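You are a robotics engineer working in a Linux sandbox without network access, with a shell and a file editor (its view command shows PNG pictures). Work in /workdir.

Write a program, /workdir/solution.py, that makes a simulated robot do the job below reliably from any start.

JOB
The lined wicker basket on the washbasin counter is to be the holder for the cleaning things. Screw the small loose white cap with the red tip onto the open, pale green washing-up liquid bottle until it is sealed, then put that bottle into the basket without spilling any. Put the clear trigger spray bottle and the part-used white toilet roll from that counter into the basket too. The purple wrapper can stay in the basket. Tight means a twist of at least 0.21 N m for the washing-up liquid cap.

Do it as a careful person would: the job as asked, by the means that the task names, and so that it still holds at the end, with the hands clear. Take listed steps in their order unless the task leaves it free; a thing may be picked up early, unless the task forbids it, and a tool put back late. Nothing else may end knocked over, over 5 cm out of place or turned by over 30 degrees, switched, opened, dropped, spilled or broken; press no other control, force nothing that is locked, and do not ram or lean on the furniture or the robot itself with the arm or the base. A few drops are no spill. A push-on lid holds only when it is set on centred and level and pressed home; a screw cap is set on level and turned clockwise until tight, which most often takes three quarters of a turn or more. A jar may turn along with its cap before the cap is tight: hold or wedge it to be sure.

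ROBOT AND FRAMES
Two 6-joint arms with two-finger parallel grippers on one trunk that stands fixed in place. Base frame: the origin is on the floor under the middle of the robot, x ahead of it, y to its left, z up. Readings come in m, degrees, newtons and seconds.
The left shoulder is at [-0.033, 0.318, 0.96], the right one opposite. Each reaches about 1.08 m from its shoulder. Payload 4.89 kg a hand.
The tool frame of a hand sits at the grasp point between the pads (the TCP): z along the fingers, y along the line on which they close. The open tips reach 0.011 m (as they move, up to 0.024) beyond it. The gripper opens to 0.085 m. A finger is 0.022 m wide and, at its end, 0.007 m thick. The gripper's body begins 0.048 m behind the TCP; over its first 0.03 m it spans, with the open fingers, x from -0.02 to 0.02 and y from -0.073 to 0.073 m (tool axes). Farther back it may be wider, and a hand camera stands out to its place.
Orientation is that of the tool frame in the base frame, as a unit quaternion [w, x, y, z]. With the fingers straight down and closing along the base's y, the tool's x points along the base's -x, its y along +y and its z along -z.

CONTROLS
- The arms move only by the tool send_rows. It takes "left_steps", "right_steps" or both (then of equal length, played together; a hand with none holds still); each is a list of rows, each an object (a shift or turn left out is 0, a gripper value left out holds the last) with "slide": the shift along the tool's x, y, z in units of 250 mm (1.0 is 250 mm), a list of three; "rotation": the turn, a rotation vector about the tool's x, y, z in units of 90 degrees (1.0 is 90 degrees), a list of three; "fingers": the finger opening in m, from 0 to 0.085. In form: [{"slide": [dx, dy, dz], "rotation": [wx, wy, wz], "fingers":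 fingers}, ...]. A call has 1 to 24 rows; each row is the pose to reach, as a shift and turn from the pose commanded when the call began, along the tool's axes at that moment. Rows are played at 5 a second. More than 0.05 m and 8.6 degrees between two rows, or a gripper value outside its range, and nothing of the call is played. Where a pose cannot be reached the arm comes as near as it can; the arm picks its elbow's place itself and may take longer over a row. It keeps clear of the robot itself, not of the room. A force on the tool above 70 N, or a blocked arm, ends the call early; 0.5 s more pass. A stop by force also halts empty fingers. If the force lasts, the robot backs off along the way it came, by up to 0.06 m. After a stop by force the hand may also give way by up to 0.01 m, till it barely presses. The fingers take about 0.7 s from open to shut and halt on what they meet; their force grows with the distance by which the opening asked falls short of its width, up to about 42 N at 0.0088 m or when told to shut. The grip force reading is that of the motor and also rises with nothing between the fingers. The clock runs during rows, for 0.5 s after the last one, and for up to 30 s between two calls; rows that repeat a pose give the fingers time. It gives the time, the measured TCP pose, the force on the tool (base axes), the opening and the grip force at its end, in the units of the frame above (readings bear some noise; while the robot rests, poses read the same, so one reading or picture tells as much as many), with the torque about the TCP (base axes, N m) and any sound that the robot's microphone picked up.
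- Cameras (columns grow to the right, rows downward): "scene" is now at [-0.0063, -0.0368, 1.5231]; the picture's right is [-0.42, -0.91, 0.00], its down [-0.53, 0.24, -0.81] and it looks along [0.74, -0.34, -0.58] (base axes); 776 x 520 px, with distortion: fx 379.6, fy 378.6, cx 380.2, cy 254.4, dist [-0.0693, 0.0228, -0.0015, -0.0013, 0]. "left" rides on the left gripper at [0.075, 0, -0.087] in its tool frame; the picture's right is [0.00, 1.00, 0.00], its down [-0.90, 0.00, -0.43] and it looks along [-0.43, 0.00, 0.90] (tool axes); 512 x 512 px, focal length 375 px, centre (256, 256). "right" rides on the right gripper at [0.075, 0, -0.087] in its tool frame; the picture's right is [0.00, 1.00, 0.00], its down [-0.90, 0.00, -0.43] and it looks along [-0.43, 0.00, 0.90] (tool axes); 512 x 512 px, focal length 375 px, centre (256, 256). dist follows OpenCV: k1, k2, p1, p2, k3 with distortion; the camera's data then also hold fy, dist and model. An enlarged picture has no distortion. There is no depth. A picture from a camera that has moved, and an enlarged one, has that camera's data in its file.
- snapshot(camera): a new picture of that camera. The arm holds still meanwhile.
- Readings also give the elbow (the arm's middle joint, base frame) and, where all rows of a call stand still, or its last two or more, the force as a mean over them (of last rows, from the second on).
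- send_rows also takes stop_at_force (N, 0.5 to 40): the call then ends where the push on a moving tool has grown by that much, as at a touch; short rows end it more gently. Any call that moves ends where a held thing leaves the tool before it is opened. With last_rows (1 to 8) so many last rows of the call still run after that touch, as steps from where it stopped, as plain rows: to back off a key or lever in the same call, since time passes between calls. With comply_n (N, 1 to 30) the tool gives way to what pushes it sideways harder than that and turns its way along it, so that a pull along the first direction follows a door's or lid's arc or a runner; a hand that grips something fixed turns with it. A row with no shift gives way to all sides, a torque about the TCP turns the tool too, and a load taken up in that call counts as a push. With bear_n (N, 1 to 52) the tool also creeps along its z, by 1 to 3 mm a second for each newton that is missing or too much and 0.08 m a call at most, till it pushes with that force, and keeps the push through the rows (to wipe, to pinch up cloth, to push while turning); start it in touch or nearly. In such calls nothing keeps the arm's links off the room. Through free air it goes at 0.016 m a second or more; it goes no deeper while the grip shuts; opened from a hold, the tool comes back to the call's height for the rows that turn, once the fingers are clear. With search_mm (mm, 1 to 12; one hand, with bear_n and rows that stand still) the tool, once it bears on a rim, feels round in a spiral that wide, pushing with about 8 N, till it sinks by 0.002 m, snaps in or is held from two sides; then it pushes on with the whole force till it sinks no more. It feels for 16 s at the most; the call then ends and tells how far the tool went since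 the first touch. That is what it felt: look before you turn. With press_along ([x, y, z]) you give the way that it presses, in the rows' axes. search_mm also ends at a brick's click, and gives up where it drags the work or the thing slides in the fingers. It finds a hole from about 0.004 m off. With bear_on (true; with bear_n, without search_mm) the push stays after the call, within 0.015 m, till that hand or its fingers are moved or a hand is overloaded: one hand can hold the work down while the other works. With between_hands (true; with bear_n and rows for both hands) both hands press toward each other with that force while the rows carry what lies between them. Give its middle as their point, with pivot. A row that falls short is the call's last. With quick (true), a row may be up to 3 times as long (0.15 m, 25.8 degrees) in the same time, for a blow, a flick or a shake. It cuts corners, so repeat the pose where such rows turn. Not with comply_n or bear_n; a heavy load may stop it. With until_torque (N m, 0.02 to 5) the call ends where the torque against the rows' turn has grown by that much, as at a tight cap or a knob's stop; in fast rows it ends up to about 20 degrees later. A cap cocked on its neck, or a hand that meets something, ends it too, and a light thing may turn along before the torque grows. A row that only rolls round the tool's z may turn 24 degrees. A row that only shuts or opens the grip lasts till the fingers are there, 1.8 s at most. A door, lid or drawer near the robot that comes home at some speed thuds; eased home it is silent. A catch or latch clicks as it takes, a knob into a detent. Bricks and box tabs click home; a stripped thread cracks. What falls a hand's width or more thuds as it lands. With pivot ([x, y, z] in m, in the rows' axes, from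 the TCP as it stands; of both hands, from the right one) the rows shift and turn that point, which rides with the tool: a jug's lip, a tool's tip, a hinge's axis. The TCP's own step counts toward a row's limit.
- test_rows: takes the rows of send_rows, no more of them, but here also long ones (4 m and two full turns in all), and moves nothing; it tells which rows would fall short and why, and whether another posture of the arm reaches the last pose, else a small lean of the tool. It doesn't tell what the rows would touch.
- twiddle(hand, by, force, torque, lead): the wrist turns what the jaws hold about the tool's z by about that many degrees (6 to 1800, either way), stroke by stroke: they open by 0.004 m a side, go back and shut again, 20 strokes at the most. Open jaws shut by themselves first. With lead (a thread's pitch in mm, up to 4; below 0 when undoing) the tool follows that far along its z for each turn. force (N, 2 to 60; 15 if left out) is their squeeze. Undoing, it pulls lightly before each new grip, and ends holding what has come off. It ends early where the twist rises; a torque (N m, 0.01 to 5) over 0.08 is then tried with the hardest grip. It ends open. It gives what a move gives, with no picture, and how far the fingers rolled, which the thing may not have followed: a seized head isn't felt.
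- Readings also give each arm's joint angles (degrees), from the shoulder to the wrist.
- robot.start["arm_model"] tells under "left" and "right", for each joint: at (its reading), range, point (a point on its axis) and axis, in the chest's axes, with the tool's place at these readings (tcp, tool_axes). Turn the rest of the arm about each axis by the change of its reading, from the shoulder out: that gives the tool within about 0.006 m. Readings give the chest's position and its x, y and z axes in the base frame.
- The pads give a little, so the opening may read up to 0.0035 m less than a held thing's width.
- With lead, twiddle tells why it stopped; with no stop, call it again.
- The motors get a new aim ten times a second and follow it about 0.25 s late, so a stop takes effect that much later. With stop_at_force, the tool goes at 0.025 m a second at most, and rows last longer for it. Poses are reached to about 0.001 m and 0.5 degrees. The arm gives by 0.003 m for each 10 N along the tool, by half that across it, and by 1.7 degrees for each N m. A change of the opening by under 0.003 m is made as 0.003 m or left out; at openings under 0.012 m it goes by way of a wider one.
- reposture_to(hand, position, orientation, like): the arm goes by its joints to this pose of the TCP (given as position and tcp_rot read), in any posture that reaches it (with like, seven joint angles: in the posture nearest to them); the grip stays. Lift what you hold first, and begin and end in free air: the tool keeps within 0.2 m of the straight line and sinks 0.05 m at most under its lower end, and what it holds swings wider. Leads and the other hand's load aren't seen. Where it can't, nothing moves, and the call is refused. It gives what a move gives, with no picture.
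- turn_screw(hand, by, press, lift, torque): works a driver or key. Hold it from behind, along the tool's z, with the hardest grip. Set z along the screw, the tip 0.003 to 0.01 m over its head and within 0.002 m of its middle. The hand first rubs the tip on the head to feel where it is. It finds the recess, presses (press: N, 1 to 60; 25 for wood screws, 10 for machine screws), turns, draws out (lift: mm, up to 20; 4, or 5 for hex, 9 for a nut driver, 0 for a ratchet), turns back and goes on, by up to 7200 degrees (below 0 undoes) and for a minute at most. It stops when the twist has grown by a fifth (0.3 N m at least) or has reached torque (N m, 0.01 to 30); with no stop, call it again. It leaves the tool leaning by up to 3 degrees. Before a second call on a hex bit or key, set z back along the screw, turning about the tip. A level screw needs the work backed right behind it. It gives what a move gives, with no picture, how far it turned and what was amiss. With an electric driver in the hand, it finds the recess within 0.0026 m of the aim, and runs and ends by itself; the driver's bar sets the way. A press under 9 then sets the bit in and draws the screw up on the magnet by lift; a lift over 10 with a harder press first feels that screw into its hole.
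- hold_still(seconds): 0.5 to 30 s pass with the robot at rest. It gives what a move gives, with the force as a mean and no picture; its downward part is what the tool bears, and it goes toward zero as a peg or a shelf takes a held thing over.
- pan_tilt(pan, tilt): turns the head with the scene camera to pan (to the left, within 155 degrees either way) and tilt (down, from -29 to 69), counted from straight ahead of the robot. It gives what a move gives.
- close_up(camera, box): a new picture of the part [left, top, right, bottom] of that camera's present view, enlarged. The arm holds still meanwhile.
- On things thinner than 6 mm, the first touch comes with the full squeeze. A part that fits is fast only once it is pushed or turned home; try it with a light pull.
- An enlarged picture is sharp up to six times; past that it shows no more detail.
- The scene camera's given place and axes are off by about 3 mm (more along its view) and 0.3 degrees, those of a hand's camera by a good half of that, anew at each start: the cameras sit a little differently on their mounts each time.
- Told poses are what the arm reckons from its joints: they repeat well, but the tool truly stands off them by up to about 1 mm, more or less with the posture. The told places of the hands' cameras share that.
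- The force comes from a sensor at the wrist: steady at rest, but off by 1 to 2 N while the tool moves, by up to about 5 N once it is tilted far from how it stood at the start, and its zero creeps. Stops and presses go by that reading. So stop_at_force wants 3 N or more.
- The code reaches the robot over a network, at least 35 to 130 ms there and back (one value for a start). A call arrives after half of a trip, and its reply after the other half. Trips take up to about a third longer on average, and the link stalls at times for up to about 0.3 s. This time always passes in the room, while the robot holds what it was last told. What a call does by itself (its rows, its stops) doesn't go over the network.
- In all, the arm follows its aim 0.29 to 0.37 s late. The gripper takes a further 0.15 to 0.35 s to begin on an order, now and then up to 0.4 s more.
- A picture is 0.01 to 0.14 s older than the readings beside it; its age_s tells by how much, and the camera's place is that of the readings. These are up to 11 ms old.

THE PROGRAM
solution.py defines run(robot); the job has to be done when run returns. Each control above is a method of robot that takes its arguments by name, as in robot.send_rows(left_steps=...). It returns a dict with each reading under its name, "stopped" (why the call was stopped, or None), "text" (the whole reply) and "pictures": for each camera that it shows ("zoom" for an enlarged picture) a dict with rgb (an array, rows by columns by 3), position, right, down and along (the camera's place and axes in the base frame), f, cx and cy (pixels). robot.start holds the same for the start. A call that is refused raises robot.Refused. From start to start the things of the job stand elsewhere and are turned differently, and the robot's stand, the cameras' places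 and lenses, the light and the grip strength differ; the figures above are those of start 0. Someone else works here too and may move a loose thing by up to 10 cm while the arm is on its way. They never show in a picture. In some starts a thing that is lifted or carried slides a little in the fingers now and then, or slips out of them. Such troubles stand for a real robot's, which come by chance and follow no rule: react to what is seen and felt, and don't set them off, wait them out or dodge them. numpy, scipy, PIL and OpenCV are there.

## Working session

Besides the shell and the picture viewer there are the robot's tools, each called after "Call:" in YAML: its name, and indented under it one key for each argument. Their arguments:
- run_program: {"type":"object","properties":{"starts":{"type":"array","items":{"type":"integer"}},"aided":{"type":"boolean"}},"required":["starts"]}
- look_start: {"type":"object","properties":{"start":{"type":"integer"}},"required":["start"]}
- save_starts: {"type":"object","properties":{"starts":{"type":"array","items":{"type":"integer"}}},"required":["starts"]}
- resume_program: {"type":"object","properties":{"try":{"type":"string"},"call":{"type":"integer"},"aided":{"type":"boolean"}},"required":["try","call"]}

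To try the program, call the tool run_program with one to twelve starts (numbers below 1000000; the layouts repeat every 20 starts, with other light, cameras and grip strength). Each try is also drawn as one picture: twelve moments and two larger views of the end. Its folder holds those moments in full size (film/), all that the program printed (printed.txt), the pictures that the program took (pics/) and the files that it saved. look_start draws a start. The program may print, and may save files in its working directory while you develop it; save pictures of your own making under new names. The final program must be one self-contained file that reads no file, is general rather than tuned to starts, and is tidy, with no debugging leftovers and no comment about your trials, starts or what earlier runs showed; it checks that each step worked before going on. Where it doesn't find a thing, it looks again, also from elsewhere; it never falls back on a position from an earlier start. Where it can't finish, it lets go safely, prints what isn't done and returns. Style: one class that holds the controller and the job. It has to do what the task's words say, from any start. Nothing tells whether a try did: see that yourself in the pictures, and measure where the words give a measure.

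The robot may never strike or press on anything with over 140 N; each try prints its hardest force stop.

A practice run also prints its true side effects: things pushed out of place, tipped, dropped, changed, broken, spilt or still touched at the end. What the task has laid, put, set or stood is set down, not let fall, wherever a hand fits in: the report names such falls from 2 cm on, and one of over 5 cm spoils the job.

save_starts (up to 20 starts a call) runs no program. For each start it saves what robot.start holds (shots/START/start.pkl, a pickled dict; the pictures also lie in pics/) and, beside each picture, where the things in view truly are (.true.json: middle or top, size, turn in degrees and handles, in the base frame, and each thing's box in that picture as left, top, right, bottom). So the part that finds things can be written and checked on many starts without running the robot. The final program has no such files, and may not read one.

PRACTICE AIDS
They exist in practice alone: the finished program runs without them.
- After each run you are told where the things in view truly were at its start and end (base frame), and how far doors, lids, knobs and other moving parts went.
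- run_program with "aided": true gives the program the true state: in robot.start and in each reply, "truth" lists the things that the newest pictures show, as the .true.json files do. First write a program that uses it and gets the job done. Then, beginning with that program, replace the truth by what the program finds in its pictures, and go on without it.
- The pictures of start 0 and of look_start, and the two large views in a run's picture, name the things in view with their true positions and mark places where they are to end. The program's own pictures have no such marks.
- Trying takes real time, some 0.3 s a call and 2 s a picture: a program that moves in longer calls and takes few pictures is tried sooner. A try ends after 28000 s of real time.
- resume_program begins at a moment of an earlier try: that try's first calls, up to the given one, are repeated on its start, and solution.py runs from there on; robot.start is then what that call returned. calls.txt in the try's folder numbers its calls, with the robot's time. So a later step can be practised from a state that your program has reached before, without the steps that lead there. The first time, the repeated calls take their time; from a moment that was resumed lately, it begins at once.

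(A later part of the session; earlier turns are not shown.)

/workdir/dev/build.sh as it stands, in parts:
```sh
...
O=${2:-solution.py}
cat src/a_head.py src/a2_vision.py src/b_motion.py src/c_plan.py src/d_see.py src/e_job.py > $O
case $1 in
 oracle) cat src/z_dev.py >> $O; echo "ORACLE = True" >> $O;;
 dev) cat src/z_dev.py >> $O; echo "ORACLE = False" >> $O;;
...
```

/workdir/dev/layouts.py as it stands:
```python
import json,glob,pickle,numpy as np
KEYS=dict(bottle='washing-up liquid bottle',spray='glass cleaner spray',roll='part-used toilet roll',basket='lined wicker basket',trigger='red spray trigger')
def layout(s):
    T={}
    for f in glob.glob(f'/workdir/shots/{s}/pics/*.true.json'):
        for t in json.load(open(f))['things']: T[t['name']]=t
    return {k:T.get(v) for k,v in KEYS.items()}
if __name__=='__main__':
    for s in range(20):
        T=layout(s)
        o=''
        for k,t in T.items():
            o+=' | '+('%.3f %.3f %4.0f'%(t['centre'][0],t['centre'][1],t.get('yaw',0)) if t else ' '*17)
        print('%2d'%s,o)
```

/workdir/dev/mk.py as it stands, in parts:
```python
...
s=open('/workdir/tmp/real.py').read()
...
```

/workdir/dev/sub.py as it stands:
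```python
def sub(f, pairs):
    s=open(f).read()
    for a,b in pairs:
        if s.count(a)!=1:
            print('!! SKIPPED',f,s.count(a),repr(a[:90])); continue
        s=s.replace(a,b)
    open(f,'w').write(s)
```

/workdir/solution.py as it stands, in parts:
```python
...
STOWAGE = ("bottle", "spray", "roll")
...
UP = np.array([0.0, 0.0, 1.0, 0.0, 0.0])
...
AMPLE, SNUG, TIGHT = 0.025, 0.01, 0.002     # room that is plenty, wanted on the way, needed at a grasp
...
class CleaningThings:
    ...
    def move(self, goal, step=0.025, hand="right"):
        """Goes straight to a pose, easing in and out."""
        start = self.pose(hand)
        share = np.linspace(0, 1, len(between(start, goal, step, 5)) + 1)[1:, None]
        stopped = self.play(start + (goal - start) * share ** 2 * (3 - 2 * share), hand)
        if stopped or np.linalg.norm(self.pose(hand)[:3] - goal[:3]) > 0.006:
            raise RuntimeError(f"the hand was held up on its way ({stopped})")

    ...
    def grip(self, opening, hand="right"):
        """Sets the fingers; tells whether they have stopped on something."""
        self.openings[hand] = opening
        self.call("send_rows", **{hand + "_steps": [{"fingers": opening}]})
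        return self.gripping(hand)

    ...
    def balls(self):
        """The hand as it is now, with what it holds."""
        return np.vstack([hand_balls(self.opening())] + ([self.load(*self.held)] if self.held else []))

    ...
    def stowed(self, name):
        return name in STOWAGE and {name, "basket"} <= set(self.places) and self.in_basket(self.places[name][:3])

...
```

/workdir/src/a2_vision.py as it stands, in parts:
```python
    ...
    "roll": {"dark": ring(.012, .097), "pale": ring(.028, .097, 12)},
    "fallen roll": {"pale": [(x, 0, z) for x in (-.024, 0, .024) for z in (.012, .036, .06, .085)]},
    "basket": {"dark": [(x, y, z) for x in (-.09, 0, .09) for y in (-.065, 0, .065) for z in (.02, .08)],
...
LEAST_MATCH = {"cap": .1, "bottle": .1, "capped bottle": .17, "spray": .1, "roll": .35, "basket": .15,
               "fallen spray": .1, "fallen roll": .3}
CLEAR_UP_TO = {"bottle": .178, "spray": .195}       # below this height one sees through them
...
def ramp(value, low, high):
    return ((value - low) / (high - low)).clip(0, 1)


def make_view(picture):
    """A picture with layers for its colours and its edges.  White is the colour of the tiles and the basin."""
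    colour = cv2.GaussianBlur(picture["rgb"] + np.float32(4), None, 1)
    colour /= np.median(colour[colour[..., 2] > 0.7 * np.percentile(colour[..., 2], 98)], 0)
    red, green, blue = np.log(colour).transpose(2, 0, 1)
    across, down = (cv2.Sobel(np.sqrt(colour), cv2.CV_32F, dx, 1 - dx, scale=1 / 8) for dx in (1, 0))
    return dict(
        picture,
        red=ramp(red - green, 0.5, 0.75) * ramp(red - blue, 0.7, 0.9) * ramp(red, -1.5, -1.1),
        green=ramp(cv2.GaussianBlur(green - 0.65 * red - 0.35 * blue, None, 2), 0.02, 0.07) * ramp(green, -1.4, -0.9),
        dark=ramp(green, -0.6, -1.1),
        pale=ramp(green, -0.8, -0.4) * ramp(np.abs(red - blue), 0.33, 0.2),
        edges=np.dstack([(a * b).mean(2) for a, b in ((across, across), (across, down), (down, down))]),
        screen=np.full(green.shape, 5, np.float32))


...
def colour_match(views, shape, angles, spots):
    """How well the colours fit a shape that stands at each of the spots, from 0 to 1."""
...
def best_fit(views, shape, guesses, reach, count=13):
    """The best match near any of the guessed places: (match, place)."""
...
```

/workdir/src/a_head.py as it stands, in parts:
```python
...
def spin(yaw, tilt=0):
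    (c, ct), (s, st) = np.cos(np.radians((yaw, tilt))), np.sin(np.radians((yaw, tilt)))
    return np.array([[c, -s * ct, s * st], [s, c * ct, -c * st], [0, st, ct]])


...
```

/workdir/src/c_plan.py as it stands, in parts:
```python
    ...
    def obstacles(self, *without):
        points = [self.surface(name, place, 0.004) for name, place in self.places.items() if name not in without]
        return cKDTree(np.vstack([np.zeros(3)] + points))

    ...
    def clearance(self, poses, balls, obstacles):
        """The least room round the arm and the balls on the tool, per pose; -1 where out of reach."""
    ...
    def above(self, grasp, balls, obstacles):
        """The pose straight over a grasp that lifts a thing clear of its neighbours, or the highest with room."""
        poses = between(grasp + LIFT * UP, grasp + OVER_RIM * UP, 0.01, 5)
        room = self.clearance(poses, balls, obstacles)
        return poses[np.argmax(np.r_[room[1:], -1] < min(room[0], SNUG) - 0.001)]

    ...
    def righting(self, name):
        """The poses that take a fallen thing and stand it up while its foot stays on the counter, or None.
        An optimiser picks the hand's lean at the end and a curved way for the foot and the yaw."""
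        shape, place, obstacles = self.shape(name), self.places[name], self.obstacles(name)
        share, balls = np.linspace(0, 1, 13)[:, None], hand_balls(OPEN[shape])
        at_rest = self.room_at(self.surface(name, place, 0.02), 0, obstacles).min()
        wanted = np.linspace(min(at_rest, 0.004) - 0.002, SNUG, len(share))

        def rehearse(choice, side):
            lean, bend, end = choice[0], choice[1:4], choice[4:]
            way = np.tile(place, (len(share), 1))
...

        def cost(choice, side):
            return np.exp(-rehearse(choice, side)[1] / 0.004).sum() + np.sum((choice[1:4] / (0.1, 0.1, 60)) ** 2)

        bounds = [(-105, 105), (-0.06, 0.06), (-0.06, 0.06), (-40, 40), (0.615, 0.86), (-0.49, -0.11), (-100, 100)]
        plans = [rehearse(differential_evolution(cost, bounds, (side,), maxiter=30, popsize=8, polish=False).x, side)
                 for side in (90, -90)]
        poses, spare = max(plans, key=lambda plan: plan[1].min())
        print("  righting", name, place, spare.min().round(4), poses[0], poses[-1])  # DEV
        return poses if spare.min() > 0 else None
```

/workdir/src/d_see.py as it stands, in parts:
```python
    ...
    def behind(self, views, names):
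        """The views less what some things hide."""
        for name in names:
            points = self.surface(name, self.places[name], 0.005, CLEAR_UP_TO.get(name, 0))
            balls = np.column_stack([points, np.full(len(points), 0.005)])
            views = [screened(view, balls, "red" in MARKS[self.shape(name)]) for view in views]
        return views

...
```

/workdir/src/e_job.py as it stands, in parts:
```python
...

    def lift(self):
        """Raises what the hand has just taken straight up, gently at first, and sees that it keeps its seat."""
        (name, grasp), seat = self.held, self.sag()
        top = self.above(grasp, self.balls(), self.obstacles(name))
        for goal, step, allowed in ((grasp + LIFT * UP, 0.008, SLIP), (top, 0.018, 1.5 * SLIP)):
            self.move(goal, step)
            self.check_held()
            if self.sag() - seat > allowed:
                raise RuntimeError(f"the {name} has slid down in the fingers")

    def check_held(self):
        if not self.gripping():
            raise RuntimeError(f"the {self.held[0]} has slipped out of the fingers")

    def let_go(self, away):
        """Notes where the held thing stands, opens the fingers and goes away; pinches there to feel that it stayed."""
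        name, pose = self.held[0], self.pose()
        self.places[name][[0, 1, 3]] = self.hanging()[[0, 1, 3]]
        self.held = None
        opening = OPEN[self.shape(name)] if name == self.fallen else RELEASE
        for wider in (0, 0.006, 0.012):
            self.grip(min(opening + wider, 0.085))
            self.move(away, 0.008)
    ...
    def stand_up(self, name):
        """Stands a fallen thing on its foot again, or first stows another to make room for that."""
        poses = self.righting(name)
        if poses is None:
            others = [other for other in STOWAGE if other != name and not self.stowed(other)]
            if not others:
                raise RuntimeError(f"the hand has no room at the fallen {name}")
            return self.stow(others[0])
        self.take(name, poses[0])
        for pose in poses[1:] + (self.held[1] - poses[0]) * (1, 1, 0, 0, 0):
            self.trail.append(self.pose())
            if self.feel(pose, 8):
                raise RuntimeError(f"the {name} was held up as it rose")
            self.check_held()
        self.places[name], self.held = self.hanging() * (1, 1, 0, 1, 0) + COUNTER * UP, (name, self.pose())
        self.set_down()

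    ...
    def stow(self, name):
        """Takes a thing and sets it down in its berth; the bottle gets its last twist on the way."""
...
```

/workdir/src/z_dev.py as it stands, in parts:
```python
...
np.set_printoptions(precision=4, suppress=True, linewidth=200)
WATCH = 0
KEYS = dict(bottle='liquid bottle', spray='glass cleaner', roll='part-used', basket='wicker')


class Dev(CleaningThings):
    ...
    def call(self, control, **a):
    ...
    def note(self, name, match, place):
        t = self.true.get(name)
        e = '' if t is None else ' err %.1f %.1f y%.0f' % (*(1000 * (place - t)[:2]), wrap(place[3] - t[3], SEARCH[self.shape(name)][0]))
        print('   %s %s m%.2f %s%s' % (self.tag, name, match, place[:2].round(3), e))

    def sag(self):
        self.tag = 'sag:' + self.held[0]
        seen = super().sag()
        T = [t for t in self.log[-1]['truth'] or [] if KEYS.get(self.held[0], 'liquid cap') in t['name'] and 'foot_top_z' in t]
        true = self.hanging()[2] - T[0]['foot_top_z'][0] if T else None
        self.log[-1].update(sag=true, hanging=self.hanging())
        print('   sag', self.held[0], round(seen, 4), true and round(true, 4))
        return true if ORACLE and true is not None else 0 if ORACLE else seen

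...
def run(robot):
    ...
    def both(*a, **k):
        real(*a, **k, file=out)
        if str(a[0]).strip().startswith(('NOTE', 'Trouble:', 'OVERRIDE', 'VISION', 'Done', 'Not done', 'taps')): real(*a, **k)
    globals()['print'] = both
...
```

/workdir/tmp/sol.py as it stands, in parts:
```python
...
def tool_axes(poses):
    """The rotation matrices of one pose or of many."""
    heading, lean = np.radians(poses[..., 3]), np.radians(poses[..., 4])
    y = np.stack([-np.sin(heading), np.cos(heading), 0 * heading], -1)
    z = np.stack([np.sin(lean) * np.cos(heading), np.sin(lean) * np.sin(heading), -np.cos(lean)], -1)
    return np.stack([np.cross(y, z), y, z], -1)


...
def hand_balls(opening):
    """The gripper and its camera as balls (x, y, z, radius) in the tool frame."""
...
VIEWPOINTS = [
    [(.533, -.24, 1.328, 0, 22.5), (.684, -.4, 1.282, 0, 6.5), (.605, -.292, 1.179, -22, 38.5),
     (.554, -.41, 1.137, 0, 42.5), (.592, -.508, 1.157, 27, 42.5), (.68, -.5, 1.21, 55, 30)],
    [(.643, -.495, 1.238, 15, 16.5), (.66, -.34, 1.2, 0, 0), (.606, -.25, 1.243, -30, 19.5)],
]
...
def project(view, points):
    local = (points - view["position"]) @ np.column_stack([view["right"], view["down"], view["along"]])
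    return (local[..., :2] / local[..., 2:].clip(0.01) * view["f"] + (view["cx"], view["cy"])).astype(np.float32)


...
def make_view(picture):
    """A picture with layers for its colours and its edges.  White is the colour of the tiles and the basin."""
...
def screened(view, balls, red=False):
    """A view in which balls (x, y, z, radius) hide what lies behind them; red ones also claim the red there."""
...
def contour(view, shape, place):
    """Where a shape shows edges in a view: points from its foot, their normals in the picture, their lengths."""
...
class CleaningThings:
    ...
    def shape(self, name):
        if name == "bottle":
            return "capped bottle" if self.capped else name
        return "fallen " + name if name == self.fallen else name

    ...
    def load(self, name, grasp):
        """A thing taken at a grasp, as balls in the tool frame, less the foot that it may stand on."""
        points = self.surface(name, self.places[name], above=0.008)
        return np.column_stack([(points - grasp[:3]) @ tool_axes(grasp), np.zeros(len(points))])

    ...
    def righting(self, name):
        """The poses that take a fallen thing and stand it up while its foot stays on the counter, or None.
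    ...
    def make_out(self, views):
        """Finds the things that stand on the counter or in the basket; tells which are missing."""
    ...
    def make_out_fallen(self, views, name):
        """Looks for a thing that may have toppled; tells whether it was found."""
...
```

```bash
cd /workdir && cat > dev/fallen.py <<'EOF'
import sys,json,glob,time,pickle,numpy as np,cv2
sys.path.insert(0,'/workdir/dev'); sys.path.insert(0,'/workdir/tmp')
import sol as S
from fake import J
VP=np.array(S.VIEWPOINTS[0]+S.VIEWPOINTS[1],float)
def view_of(pic,opening=.038):
    cams=VP[:,:3]+S.tool_axes(VP)@(.075,0,-.087)
    pose=VP[np.linalg.norm(cams-pic['position'],axis=1).argmin()]
    b=S.hand_balls(opening)
    return S.screened(S.make_view(pic),np.column_stack([b[:,:3]@S.tool_axes(pose).T+pose[:3],b[:,3].clip(.006)+.002]))
def last_views(run,skip=0):
    d='/workdir/runs/'+run
    if glob.glob(d+'/log.pkl'):
        L=[l for l in pickle.load(open(d+'/log.pkl','rb')) if l['tag'].startswith('survey')]
        tags=[t for t in dict.fromkeys(l['tag'] for l in L) if sum(l['tag']==t for l in L)==9]
        return [view_of(l['pic'],l['opening']) for l in L if l['tag']==tags[skip]] if tags else [view_of(l['pic'],l['opening']) for l in L[-6:]]
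    out=[]
    for f in sorted(glob.glob(d+'/pics/*_right.json'))[-9:]:
        pic={k:np.array(v) if isinstance(v,list) else v for k,v in json.load(open(f)).items()}
        pic['rgb']=cv2.imread(f[:-4]+'png')[...,::-1].copy(); out.append(view_of(pic))
    return out
def draw(views,shape,place,out,ids=(0,1,2,3,4,5)):
    ims=[]
    for i in ids:
        v=views[i]; im=v['rgb'][...,::-1].copy()
        for p in S.project(v,place[:3]+S.contour(v,shape,place)[0]): cv2.circle(im,tuple(p.astype(int).tolist()),1,(0,255,0),-1)
        ims.append(cv2.resize(im,(400,400),interpolation=cv2.INTER_AREA))
    cv2.imwrite(out,np.vstack([np.hstack(ims[i:i+3]) for i in range(0,len(ims),3)]))
class V(J):
    def note(s,name,match,place): print('   ',s.shape(name),'m%.2f'%match,place)
def test(run,name=None,plan=True):
    views=last_views(run); j=V({}); j.capped=j.run_down=True; t=time.time()
    missing=j.make_out(views); print(run,'missing',missing,'%.0fs'%(time.time()-t)); t=time.time()
    name=name or missing[0]; j.places.pop(name,None)
    ok=j.make_out_fallen(views,name); print('  found',ok,'%.0fs'%(time.time()-t)); t=time.time()
    if ok:
        draw(views,j.shape(name),j.places[name],'/workdir/tmp/f_%s.png'%run)
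        if plan: j.righting(name); print('  plan %.0fs'%(time.time()-t))
    return j
if __name__=='__main__':
    for a in sys.argv[1:]: test(*a.split(':'))
EOF
(python dev/fallen.py 040_start7259 032_start338:roll > tmp/f1.txt 2>&1 &) ; python dev/fallen.py 040_start7281 032_start324:bottle > tmp/f2.txt 2>&1; sleep 20; cat tmp/f1.txt tmp/f2.txt
```

```text
    basket m0.44 [ 0.706 -0.226  0.848  0.     0.   ]
    roll m0.71 [ 0.614 -0.407  0.848  0.75   0.   ]
    capped bottle m0.11 [ 0.801 -0.486  0.848 11.25   0.   ]
    spray m0.29 [  0.759  -0.48    0.848 174.      0.   ]
040_start7259 missing ['bottle'] 17s
    capped bottle m0.56 [  0.804  -0.342   0.869  90.    -91.146]
  found True 13s
  righting bottle [  0.804  -0.342   0.869  90.    -91.146] -0.0008 [ 0.598 -0.342  0.863  0.    97.934] [ 0.731 -0.391  1.059 48.624  6.788]
  plan 60s
    basket m0.43 [ 0.708 -0.226  0.848  0.     0.   ]
    roll m0.70 [ 0.719 -0.391  0.848 -0.75   0.   ]
    capped bottle m0.33 [ 0.762 -0.179  0.859 -7.5    0.   ]
    spray m0.22 [  0.759  -0.258   0.859 183.      0.   ]
032_start338 missing [] 10s
    fallen roll m0.32 [ 0.876 -0.518  0.882 -3.    90.   ]
  found True 1s
  righting roll [ 0.876 -0.518  0.882 -3.    90.   ] -0.03 [ 0.872 -0.592  0.886 87.    42.362] [  0.621  -0.433   0.927 -11.153 -47.638]
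  plan 22s
    basket m0.42 [ 0.709 -0.225  0.848  0.     0.   ]
    roll m0.08 [ 0.634 -0.53   0.848 -0.75   0.   ]
    capped bottle m0.40 [ 0.762 -0.182  0.859 -7.5    0.   ]
    spray m0.21 [  0.756  -0.257   0.859 180.      0.   ]
040_start7281 missing ['roll'] 16s
    fallen roll m0.29 [ 0.793 -0.533  0.882 84.    90.   ]
  found False 2s
    basket m0.43 [ 0.666 -0.184  0.848  0.     0.   ]
    roll m0.82 [ 0.649 -0.411  0.848  0.     0.   ]
    capped bottle m0.07 [  0.689  -0.303   0.848 161.25    0.   ]
    spray m0.23 [  0.761  -0.443   0.848 195.      0.   ]
032_start324 missing ['bottle'] 18s
    capped bottle m0.40 [  0.775  -0.348   0.858  52.5   -28.358]
  found True 13s
  righting bottle [  0.775  -0.348   0.858  52.5   -28.358] -0.0055 [  0.7    -0.291   1.041 -37.5    15.824] [  0.691  -0.325   1.058  53.644 -12.534]
  plan 59s
```

```bash
cd /workdir && cat > tmp/g.py <<'EOF'
import sys; sys.path.insert(0,'dev')
from fallen import *
views=last_views('040_start7281'); j=V({}); j.capped=j.run_down=True; j.make_out(views)
vs=j.behind(views,set(j.places))
c=np.array([.781,-.437,.882])
best=[]
for yaw in range(0,180,6):
    foot=c-S.spin(yaw,90)@(0,0,.0485)
    m,p=S.best_fit(vs,'fallen roll',[np.r_[foot,yaw,90]],.006)
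    best.append((m,yaw,p,S.colour_match(vs,'fallen roll',(yaw,90),p[None,:3])[0]))
for b in sorted(best,key=lambda b:-b[0])[:4]: print(b)
draw(views,'fallen roll',max(best,key=lambda b:b[0])[2],'tmp/a.png')
EOF
python tmp/g.py
```

```text
    basket m0.42 [ 0.709 -0.225  0.848  0.     0.   ]
    roll m0.08 [ 0.634 -0.53   0.848 -0.75   0.   ]
    capped bottle m0.40 [ 0.762 -0.182  0.859 -7.5    0.   ]
    spray m0.21 [  0.756  -0.257   0.859 180.      0.   ]
(np.float64(0.5685382425635893), 90, array([ 0.734, -0.435,  0.882, 90.   , 90.   ]), np.float64(0.8620717143112758))
(np.float64(0.5246931216461905), 84, array([ 0.734, -0.43 ,  0.882, 84.   , 90.   ]), np.float64(0.8517951695424205))
(np.float64(0.4032178408911472), 96, array([ 0.734, -0.442,  0.882, 96.   , 90.   ]), np.float64(0.850086065958131))
(np.float64(0.372774884184616), 78, array([ 0.736, -0.422,  0.882, 78.   , 90.   ]), np.float64(0.8283946835077727))
```

View /workdir/tmp/a.png

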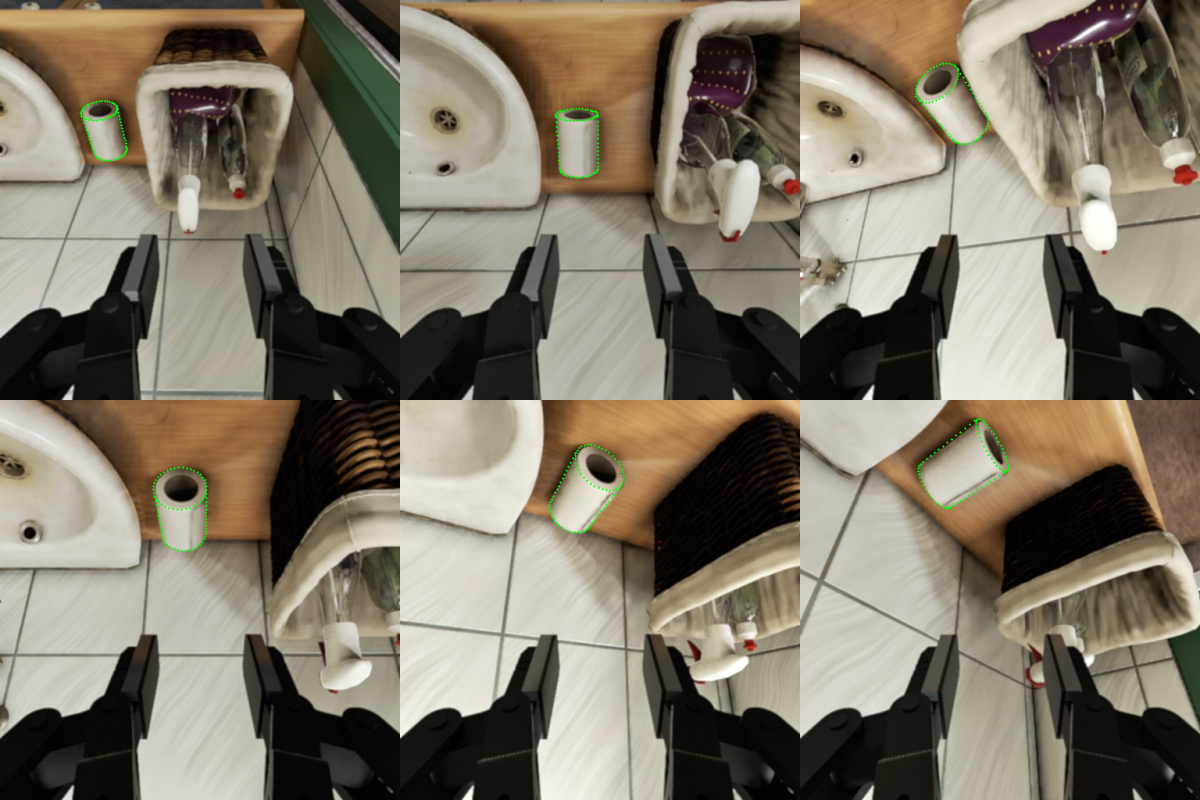

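```bash
cd /workdir && python - <<'EOF'
import sys; sys.path.insert(0,'dev')
from sub import sub
sub('src/a2_vision.py',[
('for z in (.012, .036, .06, .085)]},','for z in (.012, .036, .06, .085)],\n                    "brown": [(x, -.03, z) for x in (-.055, 0, .055) for z in (-.025, .05, .122)]},'),
('        dark=ramp(','        brown=ramp(red - blue, 0.3, 0.6),\n        dark=ramp('),
('"fallen roll": .3}','"fallen roll": .35}'),
])
sub('src/c_plan.py',[('poses[0], poses[-1])  # DEV','poses[0], poses[-1], (1000 * spare).round().astype(int).tolist())  # DEV')])
EOF
dev/build.sh dev tmp/sol.py; (python dev/fallen.py 040_start7259 032_start338:roll > tmp/f1.txt 2>&1 &) ; python dev/fallen.py 040_start7281 032_start324:bottle > tmp/f2.txt 2>&1; sleep 5; cat tmp/f1.txt tmp/f2.txt | grep -v "^    basket\|^    spray\|^    roll"
```

```text
    capped bottle m0.11 [ 0.801 -0.486  0.848 11.25   0.   ]
040_start7259 missing ['bottle'] 16s
    capped bottle m0.56 [  0.804  -0.342   0.869  90.    -91.146]
  found True 11s
  righting bottle [  0.804  -0.342   0.869  90.    -91.146] -0.0023 [  0.598  -0.342   0.862   0.    101.679] [ 0.686 -0.381  1.058 49.54  10.533] [-1, 3, 2, -2, 0, 0, 5, 17, 23, 23, 23, 23, 23, 17, 23, 2, 2, 3, 6, 3, 5, 11, 15, 15, 14, 14, 14, 10]
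  plan 68s
    capped bottle m0.33 [ 0.762 -0.179  0.859 -7.5    0.   ]
032_start338 missing [] 11s
    fallen roll m0.19 [  0.662  -0.567   0.882 108.     90.   ]
  found False 2s
    capped bottle m0.40 [ 0.762 -0.182  0.859 -7.5    0.   ]
040_start7281 missing ['roll'] 16s
    fallen roll m0.54 [ 0.734 -0.432  0.882 87.    90.   ]
  found True 3s
  righting roll [ 0.734 -0.432  0.882 87.    90.   ] 0.0044 [ 0.803 -0.435  0.887 -3.     2.539] [ 0.611 -0.41   0.923 12.872 92.539] [4, 14, 22, 23, 23, 22, 21, 21, 22, 23, 23, 20, 23, 23, 23, 18, 18, 17, 16, 16, 15, 15, 14, 14, 14, 14, 14, 15]
  plan 20s
    capped bottle m0.07 [  0.689  -0.303   0.848 161.25    0.   ]
032_start324 missing ['bottle'] 16s
    capped bottle m0.40 [  0.775  -0.348   0.858  52.5   -28.358]
  found True 12s
  righting bottle [  0.775  -0.348   0.858  52.5   -28.358] -0.0058 [  0.701  -0.291   1.041 -37.5    13.616] [  0.706  -0.327   1.058  23.138 -14.742] [-6, 1, 21, 23, 23, 15, 12, 14, 19, 23, 23, 23, 15, 23, 23, 2, 20, 19, 18, 17, 17, 16, 15, 15, 14, 14, 14, 10]
  plan 63s
```

```bash
cd /workdir && python - <<'EOF'
import sys; sys.path.insert(0,'dev')
from sub import sub
sub('src/c_plan.py',[
('''while its foot stays on the counter, or None.
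        An optimiser''','''while its foot stays on the counter, and the room
        that they spare.  An optimiser'''),
('return poses if spare.min() > 0 else None','return poses, spare.min()'),
])
sub('src/e_job.py',[
('''        poses = self.righting(name)
        if poses is None:
            others = [other for other in STOWAGE if other != name and not self.stowed(other)]
            if not others:
                raise RuntimeError(f"the hand has no room at the fallen {name}")
            return self.stow(others[0])
''','''        poses, spare = self.righting(name)
        others = [other for other in STOWAGE if other != name and not self.stowed(other)]
        if spare < -TIGHT and others:
            return self.stow(others[0])
        if spare < -SNUG:
            raise RuntimeError(f"the hand has no room at the fallen {name}")
'''),
])
sub('src/z_dev.py',[
('WATCH = 0\n','WATCH = 0\nDROP = []\n'),
('''    def sag(self):''','''    def lift(self):
        name = self.held[0]
        if name in DROP:
            DROP.remove(name)
            top = self.above(self.held[1], self.balls(), self.obstacles(name))
            rng = np.random.default_rng()
            goal = self.held[1] + (top - self.held[1]) * rng.uniform(.7, 1)
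            self.move(goal, .018)
            for _ in range(20):
                lean = goal + (0, 0, 0, 0, rng.choice((-1, 1)) * rng.uniform(4, 12))
                if self.clearance(lean, self.balls(), self.obstacles(name))[0] > .003:
                    self.move(lean)
                    break
            self.grip(.05)
            self.move(self.pose() + .02 * UP)
            self.call('hold_still', seconds=2)
            self.grip(0)
            print('NOTE dropped', name, (self.pose() - self.held[1]).round(2), self.state['time'])
            raise RuntimeError('dropped')
        super().lift()

    def sag(self):'''),
("'Not done', 'taps'","'Not done', 'righting'"),
("print('   %s %s m%.2f %s%s' % (self.tag, name, match, place[:2].round(3), e))","print('   %s %s m%.2f %s%s' % ('NOTE' if place[4] else self.tag, name, match, place.round(3), e))"),
])
sub('src/c_plan.py',[('place, spare.min().round(4), poses[0], poses[-1], (1000 * spare).round().astype(int).tolist())','spare.min().round(4), spare.argmin(), poses[0].round(2), poses[-1].round(2))')])
EOF
dev/build.sh dev && echo 'DROP += ["bottle", "spray", "roll"]' >> solution.py && python -c "import solution"
```

```text
(no output)
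```

Call:
run_program:
  starts: [8000,8003,8004,8005,8007,8008]
  aided: true

```text
start 8000: the program ran to its end; ended at 925 s after 401 calls; force stops 0; side effects: none; picture: runs/045_start8000/film.png
truly, at the start (base frame, m): washing-up liquid bottle middle [0.816, -0.377, 0.944], turned -130.0 degrees; lined wicker basket middle [0.707, -0.226, 0.948], turned 180.0 degrees; glass cleaner spray middle [0.768, -0.481, 0.978], turned 5.0 degrees; part-used toilet roll middle [0.667, -0.372, 0.896], turned -179.0 degrees; dark teal towel middle [0.494, 0.342, 1.288], its own corners [[0.611, 0.316, 0.894], [0.387, 0.371, 0.885], [0.362, 0.341, 1.284], [0.593, 0.292, 1.274]], 7% lying open
truly, at the end (base frame, m): washing-up liquid bottle middle [0.755, -0.187, 0.956], turned 9.0 degrees; lined wicker basket middle [0.706, -0.225, 0.948], turned 179.0 degrees; glass cleaner spray middle [0.741, -0.258, 0.99], turned 9.0 degrees; part-used toilet roll middle [0.651, -0.206, 0.909], turned 124.0 degrees; red spray trigger middle [0.703, -0.263, 1.08], turned to -0.0 degrees (shut 0.0, open 22.0); hot tap knob middle [0.826, -0.733, 1.096], turned to 0.0 degrees (shut 0.0, open 90.0); washing-up liquid cap middle [0.756, -0.186, 1.059], turned 117.0 degrees; dark teal towel middle [0.494, 0.342, 1.288], its own corners [[0.611, 0.316, 0.894], [0.387, 0.371, 0.885], [0.362, 0.341, 1.284], [0.593, 0.292, 1.274]], 7% lying open; hand soap pump middle [0.803, -0.828, 1.039], slid to -0.0 (shut 0.0, open 0.012); purple toilet roll pack middle [0.709, -0.237, 0.867]
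truly, parts that move: red spray trigger turns from 0 (shut) to 22 (open) degrees: -0 at the start, -0 to -0 on the way, -0 at the end; hot tap knob turns from 0 (shut) to 90 (open) degrees: 0 at the start, 0 to 0 on the way, 0 at the end; hand soap pump slides from 0 (shut) to 12 (open) mm: -0 at the start, -0 to -0 on the way, -0 at the end
NOTE heard: thud, thud 196.1 [ 0.809 -0.378  1.225 10.18  13.273]
NOTE dropped bottle [-0.    0.    0.19 -0.06 -6.72] 201.6
Trouble: dropped
NOTE the right wrist leant on something, up to 40 N 205.6 [ 0.796 -0.38   1.297 10.36  13.   ]
Trouble: the hand was held up on its way (stopped in row 9 (right hand): the arm was blocked; the commanded pose is now the measured one)
   NOTE bottle m0.32 [  0.755  -0.36    0.869 112.5   -85.411] err 90.4 39.1 y-4
  righting bottle 0.002 15 [   0.57   -0.44    0.9  -157.5   -40.18] [  0.61  -0.47   1.05 -80.99  45.23]
   NOTE bottle m0.21 [  0.753  -0.368   0.869 112.5   -85.411] err 88.4 31.1 y-4
Trouble: the fingers missed the bottle
   NOTE bottle m0.55 [  0.748  -0.35    0.869 120.    -92.292] err 81.0 50.3 y-1
  righting bottle 0.002 15 [   0.58   -0.45    0.88 -150.    -29.21] [  0.63  -0.46   1.05 -59.83  63.09]
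   NOTE bottle m0.57 [  0.749  -0.352   0.869 120.    -92.292] err 82.0 47.8 y-1
NOTE heard: thud 596.6 [ 0.765 -0.48   1.256  6.056 37.27 ]
NOTE dropped spray [-0.    0.    0.18  0.08  7.32] 602.3
Trouble: dropped
NOTE heard: thud 735.3 [ 0.635 -0.37   1.144 50.058  3.585]
NOTE dropped roll [ 0.    0.    0.22  0.41 -6.83] 741.0
Trouble: dropped
Done.

start 8003: the program ran to its end; ended at 664 s after 268 calls; force stops 0; side effects: spray was dropped, not set down; glass cleaner spray was let fall 26 cm into its place; picture: runs/045_start8003/film.png
truly, at the start (base frame, m): washing-up liquid bottle middle [0.817, -0.377, 0.944], turned -130.0 degrees; lined wicker basket middle [0.76, -0.189, 0.948], turned -5.0 degrees; glass cleaner spray middle [0.753, -0.473, 0.978], turned -8.0 degrees; part-used toilet roll middle [0.653, -0.366, 0.896], turned 124.0 degrees; dark teal towel middle [0.494, 0.343, 1.288], its own corners [[0.611, 0.316, 0.894], [0.387, 0.372, 0.885], [0.362, 0.341, 1.283], [0.593, 0.292, 1.274]], 7% lying open; red spray trigger middle [0.713, -0.467, 1.068], turned to -0.0 degrees (shut 0.0, open 22.0); heater cord middle [0.304, -0.848, 1.34]
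truly, at the end (base frame, m): washing-up liquid bottle middle [0.851, -0.469, 0.906], turned -178.0 degrees; lined wicker basket middle [0.76, -0.189, 0.948], turned -5.0 degrees; glass cleaner spray middle [0.547, -0.519, 0.875], turned -68.0 degrees; part-used toilet roll middle [0.653, -0.366, 0.896], turned 124.0 degrees; purple toilet roll pack middle [0.761, -0.181, 0.922]; dark teal towel middle [0.494, 0.343, 1.288], its own corners [[0.611, 0.316, 0.894], [0.387, 0.372, 0.885], [0.362, 0.341, 1.283], [0.593, 0.292, 1.274]], 7% lying open
truly, parts that move: red spray trigger turns from 0 (shut) to 22 (open) degrees: -0 at the start, -0 to -0 on the way, -0 at the end; blue tap lever turns from 0 (shut) to 90 (open) degrees: 0 at the start, 0 to 0 on the way, 0 at the end; hot tap knob turns from 0 (shut) to 90 (open) degrees: 0 at the start, 0 to 0 on the way, 0 at the end; hand soap pump slides from 0 (shut) to 12 (open) mm: -0 at the start, -0 to -0 on the way, -0 at the end
NOTE heard: thud 208.8 [  0.811  -0.368   1.24  -59.98   35.197]
NOTE dropped bottle [-0.    0.    0.21 -0.01  5.  ] 214.5
Trouble: dropped
   NOTE bottle m0.36 [ 0.846 -0.382  0.868  3.75  66.422] err -5.2 86.9 y2
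  righting bottle -0.0279 0 [  0.86  -0.54   0.96 -86.25  33.81] [  0.64  -0.46   1.04  -8.22 100.23]
NOTE heard: thud 305.0 [ 0.746 -0.474  1.263 -9.249 32.991]
NOTE dropped spray [-0.   -0.    0.19 -0.11 -7.  ] 310.5
Trouble: dropped
Trouble: the bottle and the spray cannot be seen
Trouble: the bottle and the spray cannot be seen
Trouble: the bottle and the spray cannot be seen
Trouble: the bottle and the spray cannot be seen
Trouble: the bottle and the spray cannot be seen
Trouble: the bottle and the spray cannot be seen
Trouble: the bottle and the spray cannot be seen
Not done: the cap is not screwed tight; the bottle is not in the basket; the spray is not in the basket; the roll is not in the basket

start 8004: the program ran to its end; ended at 678 s after 280 calls; force stops 0; side effects: spray was dropped, not set down; glass cleaner spray was let fall 23 cm into its place; picture: runs/045_start8004/film.png
truly, at the start (base frame, m): washing-up liquid bottle middle [0.792, -0.35, 0.944], turned 15.0 degrees; lined wicker basket middle [0.664, -0.183, 0.948], turned -180.0 degrees; glass cleaner spray middle [0.758, -0.443, 0.978], turned -166.0 degrees; part-used toilet roll middle [0.648, -0.411, 0.896], turned -180.0 degrees; dark teal towel middle [0.494, 0.343, 1.288], its own corners [[0.611, 0.316, 0.894], [0.387, 0.372, 0.885], [0.362, 0.341, 1.284], [0.593, 0.292, 1.274]], 7% lying open; purple toilet roll pack middle [0.664, -0.19, 0.923]
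truly, at the end (base frame, m): washing-up liquid bottle middle [0.842, -0.45, 0.897], turned 23.0 degrees; lined wicker basket middle [0.664, -0.183, 0.948], turned -180.0 degrees; glass cleaner spray middle [0.576, -0.563, 0.897], turned 124.0 degrees; part-used toilet roll middle [0.648, -0.411, 0.896], turned -180.0 degrees; purple toilet roll pack middle [0.664, -0.19, 0.923]; dark teal towel middle [0.494, 0.343, 1.288], its own corners [[0.611, 0.316, 0.894], [0.387, 0.372, 0.885], [0.362, 0.341, 1.284], [0.593, 0.292, 1.274]], 7% lying open
truly, parts that move: red spray trigger turns from 0 (shut) to 22 (open) degrees: -0 at the start, -0 to -0 on the way, -0 at the end; blue tap lever turns from 0 (shut) to 90 (open) degrees: 0 at the start, 0 to 0 on the way, 0 at the end; hot tap knob turns from 0 (shut) to 90 (open) degrees: 0 at the start, 0 to 0 on the way, 0 at the end; hand soap pump slides from 0 (shut) to 12 (open) mm: -0 at the start, -0 to -0 on the way, -0 at the end
Trouble: the cap has slid down in the fingers
NOTE heard: thud, thud 281.0 [  0.79   -0.341   1.244 -70.094  38.045]
NOTE dropped bottle [-0.    0.    0.21  0.05  7.7 ] 286.2
Trouble: dropped
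   NOTE bottle m0.37 [ 0.792 -0.371  0.869 30.    72.542] err -50.0 78.5 y7
  righting bottle -0.0289 0 [  0.88  -0.52   0.94 -60.    29.14] [  0.62  -0.37   1.04  39.71 101.68]
NOTE heard: thud 375.3 [ 0.746 -0.446  1.246 14.997 13.159]
NOTE dropped spray [-0.    0.    0.17 -0.   -6.19] 380.6
Trouble: dropped
Trouble: the bottle and the spray cannot be seen
Trouble: the bottle and the spray cannot be seen
Trouble: the bottle and the spray cannot be seen
Trouble: the bottle and the spray cannot be seen
Trouble: the bottle and the spray cannot be seen
Trouble: the bottle and the spray cannot be seen
Not done: the cap is not screwed tight; the bottle is not in the basket; the spray is not in the basket; the roll is not in the basket

start 8005: the program ran to its end; ended at 781 s after 310 calls; force stops 0; side effects: none; picture: runs/045_start8005/film.png
truly, at the start (base frame, m): washing-up liquid bottle middle [0.816, -0.377, 0.944], turned -130.0 degrees; lined wicker basket middle [0.707, -0.226, 0.948], turned 180.0 degrees; glass cleaner spray middle [0.758, -0.443, 0.978], turned -166.0 degrees; part-used toilet roll middle [0.626, -0.375, 0.896], turned 96.0 degrees; dark teal towel middle [0.494, 0.342, 1.288], its own corners [[0.61, 0.316, 0.894], [0.386, 0.372, 0.886], [0.362, 0.341, 1.283], [0.593, 0.292, 1.274]], 7% lying open; heater cord middle [0.304, -0.848, 1.34]
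truly, at the end (base frame, m): washing-up liquid bottle middle [0.749, -0.184, 0.956], turned -27.0 degrees; lined wicker basket middle [0.707, -0.224, 0.948], turned -180.0 degrees; glass cleaner spray middle [0.52, -0.416, 0.875], turned -100.0 degrees; part-used toilet roll middle [0.614, -0.345, 0.898], turned 78.0 degrees; washing-up liquid cap middle [0.75, -0.182, 1.059], turned 178.0 degrees; dark teal towel middle [0.494, 0.342, 1.288], its own corners [[0.61, 0.316, 0.894], [0.386, 0.372, 0.886], [0.362, 0.341, 1.283], [0.593, 0.292, 1.274]], 7% lying open; purple toilet roll pack middle [0.711, -0.234, 0.89]; red spray trigger middle [0.438, -0.362, 0.874], turned to -0.0 degrees (shut 0.0, open 22.0)
truly, parts that move: red spray trigger turns from 0 (shut) to 22 (open) degrees: -0 at the start, -0 to -0 on the way, -0 at the end; blue tap lever turns from 0 (shut) to 90 (open) degrees: 0 at the start, 0 to 0 on the way, 0 at the end; hot tap knob turns from 0 (shut) to 90 (open) degrees: 0 at the start, 0 to 0 on the way, 0 at the end; hand soap pump slides from 0 (shut) to 12 (open) mm: -0 at the start, -0 to -0 on the way, -0 at the end
NOTE heard: thud 205.0 [  0.81   -0.37    1.273 -49.632  21.976]
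NOTE dropped bottle [-0.   -0.    0.24  0.14 -8.01] 210.7
Trouble: dropped
NOTE the right wrist leant on something, up to 37 N 213.9 [  0.807  -0.365   1.306 -49.501  21.761]
Trouble: the hand was held up on its way (stopped in row 5 (right hand): the arm was blocked; the commanded pose is now the measured one)
NOTE the right wrist leant on something, up to 6 N 217.5 [ 0.499 -0.379  1.2   -0.    22.485]
NOTE heard: thud 408.8 [ 0.745 -0.447  1.258 15.015 19.72 ]
NOTE dropped spray [  0.    -0.     0.18  -0.13 -10.49] 414.3
Trouble: dropped
   NOTE spray m0.05 [  0.652  -0.254   0.871 264.    -90.   ] err 132.0 162.1 y4
Trouble: the spray cannot be seen
   NOTE spray m0.06 [  0.821  -0.272   0.871 273.     84.261] err 300.7 143.6 y13
Trouble: the spray cannot be seen
   NOTE spray m0.05 [  0.652  -0.265   0.871 267.    -90.   ] err 132.2 151.1 y7
Trouble: the spray cannot be seen
   NOTE spray m0.05 [  0.684  -0.073   0.871 201.    -91.146] err 164.3 342.9 y-59
Trouble: the spray cannot be seen
   NOTE spray m0.05 [  0.859  -0.314   0.871  42.    -87.708] err 339.4 101.9 y142
Trouble: the spray cannot be seen
   NOTE spray m0.05 [  0.829  -0.323   0.871  36.    -78.463] err 308.6 93.1 y136
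Trouble: the spray cannot be seen
Not done: the spray is not in the basket; the roll is not in the basket

start 8007: the program ran to its end; ended at 656 s after 304 calls; force stops 0; side effects: roll used on the floor; spray was dropped, not set down; glass cleaner spray was let fall 29 cm into its place; picture: runs/045_start8007/film.png
truly, at the start (base frame, m): washing-up liquid bottle middle [0.766, -0.378, 0.944], turned 176.0 degrees; lined wicker basket middle [0.738, -0.228, 0.948], turned 4.0 degrees; glass cleaner spray middle [0.789, -0.474, 0.978], turned -15.0 degrees; part-used toilet roll middle [0.614, -0.392, 0.896], turned -27.0 degrees; dark teal towel middle [0.494, 0.342, 1.288], its own corners [[0.612, 0.316, 0.894], [0.387, 0.371, 0.885], [0.362, 0.341, 1.284], [0.593, 0.292, 1.274]], 7% lying open
truly, at the end (base frame, m): washing-up liquid bottle middle [0.78, -0.188, 0.955], turned -170.0 degrees; lined wicker basket middle [0.738, -0.228, 0.948], turned 4.0 degrees; glass cleaner spray middle [0.55, -0.449, 0.875], turned -88.0 degrees; part-used toilet roll middle [0.173, -0.862, 0.033], turned 90.0 degrees; washing-up liquid cap middle [0.78, -0.188, 1.058], turned -69.0 degrees; purple toilet roll pack middle [0.74, -0.213, 0.913]; dark teal towel middle [0.494, 0.342, 1.288], its own corners [[0.612, 0.316, 0.894], [0.387, 0.371, 0.885], [0.362, 0.341, 1.284], [0.593, 0.292, 1.274]], 7% lying open; red spray trigger middle [0.46, -0.412, 0.874], turned to -0.0 degrees (shut 0.0, open 22.0)
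truly, parts that move: red spray trigger turns from 0 (shut) to 22 (open) degrees: -0 at the start, -0 to -0 on the way, -0 at the end; blue tap lever turns from 0 (shut) to 90 (open) degrees: 0 at the start, 0 to 0 on the way, 0 at the end; hot tap knob turns from 0 (shut) to 90 (open) degrees: 0 at the start, 0 to 0 on the way, 0 at the end
NOTE heard: thud 175.4 [ 0.76  -0.377  1.218 -0.04  40.495]
NOTE dropped bottle [-0.   -0.    0.19 -0.07 10.22] 181.1
Trouble: dropped
Trouble: the hand was held up on its way (stopped in row 9 (right hand): the held thing left the tool; the commanded pose is now the measured one)
Trouble: the bottle has slid down in the fingers
NOTE heard: thud, thud 465.9 [  0.788  -0.473   1.292 -15.262  20.197]
NOTE the right wrist leant on something, up to 61 N 467.2 [  0.788  -0.472   1.307 -15.262  20.197]
Trouble: the hand was held up on its way (stopped in row 2 (right hand): the arm was blocked (hand on something outside); the commanded pose is now the measured one)
NOTE the right wrist leant on something, up to 6 N 468.4 [  0.788  -0.472   1.307 -15.262  20.197]
NOTE the right wrist leant on something, up to 67 N 469.6 [  0.786  -0.471   1.306 -15.139  19.849]
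Trouble: the hand was held up on its way (stopped in row 4 (right hand): the arm was blocked (hand on something outside); the commanded pose is now the measured one)
NOTE the right wrist leant on something, up to 9 N 473.3 [ 0.499 -0.379  1.201  0.068 22.26 ]
Trouble: the roll and the spray cannot be seen
Trouble: the roll and the spray cannot be seen
Trouble: the roll and the spray cannot be seen
Trouble: the roll and the spray cannot be seen
Not done: the spray is not in the basket; the roll is not in the basket

start 8008: the program ran to its end; ended at 835 s after 342 calls; force stops 0; side effects: roll used was dropped, not set down; part-used toilet roll was let fall 18 cm into its place; picture: runs/045_start8008/film.png
truly, at the start (base frame, m): washing-up liquid bottle middle [0.816, -0.377, 0.944], turned -130.0 degrees; lined wicker basket middle [0.774, -0.185, 0.948], turned 3.0 degrees; glass cleaner spray middle [0.758, -0.443, 0.978], turned -166.0 degrees; part-used toilet roll middle [0.612, -0.383, 0.896], turned 115.0 degrees; dark teal towel middle [0.494, 0.342, 1.288], its own corners [[0.611, 0.316, 0.894], [0.387, 0.371, 0.885], [0.362, 0.341, 1.284], [0.593, 0.292, 1.274]], 7% lying open
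truly, at the end (base frame, m): washing-up liquid bottle middle [0.865, -0.465, 0.904], turned 179.0 degrees; lined wicker basket middle [0.774, -0.185, 0.948], turned 3.0 degrees; glass cleaner spray middle [0.817, -0.219, 0.99], turned -177.0 degrees; part-used toilet roll middle [0.661, -0.495, 0.906], turned 126.0 degrees; dark teal towel middle [0.494, 0.342, 1.288], its own corners [[0.611, 0.316, 0.894], [0.387, 0.371, 0.885], [0.362, 0.341, 1.284], [0.593, 0.292, 1.274]], 7% lying open; purple toilet roll pack middle [0.775, -0.174, 0.89]
truly, parts that move: red spray trigger turns from 0 (shut) to 22 (open) degrees: -0 at the start, -0 to -0 on the way, -0 at the end; blue tap lever turns from 0 (shut) to 90 (open) degrees: 0 at the start, 0 to 0 on the way, 0 at the end; hot tap knob turns from 0 (shut) to 90 (open) degrees: 0 at the start, 0 to 0 on the way, 0 at the end; hand soap pump slides from 0 (shut) to 12 (open) mm: -0 at the start, -0 to -0 on the way, -0 at the end
NOTE heard: thud 214.1 [  0.813  -0.364   1.214 -69.952  46.074]
NOTE dropped bottle [0.   0.   0.18 0.01 5.96] 219.5
Trouble: dropped
   NOTE bottle m0.33 [ 0.862 -0.377  0.868  0.    66.422] err 2.2 90.0 y1
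  righting bottle -0.03 0 [ 0.86 -0.55  0.96 90.   -2.35] [  0.62  -0.47   1.05  89.07 -68.78]
NOTE heard: thud 307.1 [ 0.75  -0.444  1.284 14.719 47.602]
NOTE dropped spray [ 0.   -0.    0.21  0.04  7.77] 312.4
Trouble: dropped
   NOTE bottle m0.33 [ 0.867 -0.374  0.868  0.    67.666] err 2.3 90.8 y1
  righting bottle -0.03 0 [ 0.87 -0.55  0.96 90.    0.34] [  0.63  -0.47   1.05  67.74 -67.32]
   NOTE bottle m0.38 [ 0.867 -0.374  0.868  0.    67.666] err 2.0 91.0 y1
  righting bottle -0.03 0 [  0.87  -0.54   0.96  90.   -12.4 ] [  0.62  -0.47   1.04  98.98 -80.07]
Trouble: the fingers met something on their way onto the roll
   NOTE bottle m0.38 [ 0.867 -0.374  0.868  0.    67.666] err 2.2 90.5 y1
  righting bottle -0.03 0 [ 0.87 -0.55  0.96 90.   -5.01] [  0.61  -0.34   1.05 142.3  -72.68]
NOTE heard: thud 596.5 [ 0.636 -0.456  1.134 -0.167 13.213]
NOTE dropped roll [-0.    0.    0.2   0.    8.51] 601.6
Trouble: dropped
Trouble: the roll and the bottle cannot be seen
Trouble: the roll and the bottle cannot be seen
Trouble: the roll and the bottle cannot be seen
Trouble: the roll and the bottle cannot be seen
Trouble: the roll and the bottle cannot be seen
Not done: the cap is not screwed tight; the bottle is not in the basket; the roll is not in the basket
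```

```bash
cd /workdir && cat > tmp/g.py <<'EOF'
import sys; sys.path.insert(0,'dev')
from fallen import *
rows=[]
for run,skip in (('045_start8003',1),('045_start8004',1),('045_start8005',0),('045_start8008',-1)):
    v=last_views(run,skip)
    rows.append(np.hstack([cv2.resize(v[i]['rgb'][...,::-1],(300,300),interpolation=cv2.INTER_AREA) for i in (0,1,3,4,7)]))
cv2.imwrite('tmp/a.png',np.vstack(rows))
EOF
python tmp/g.py
```

```text
(no output)
```

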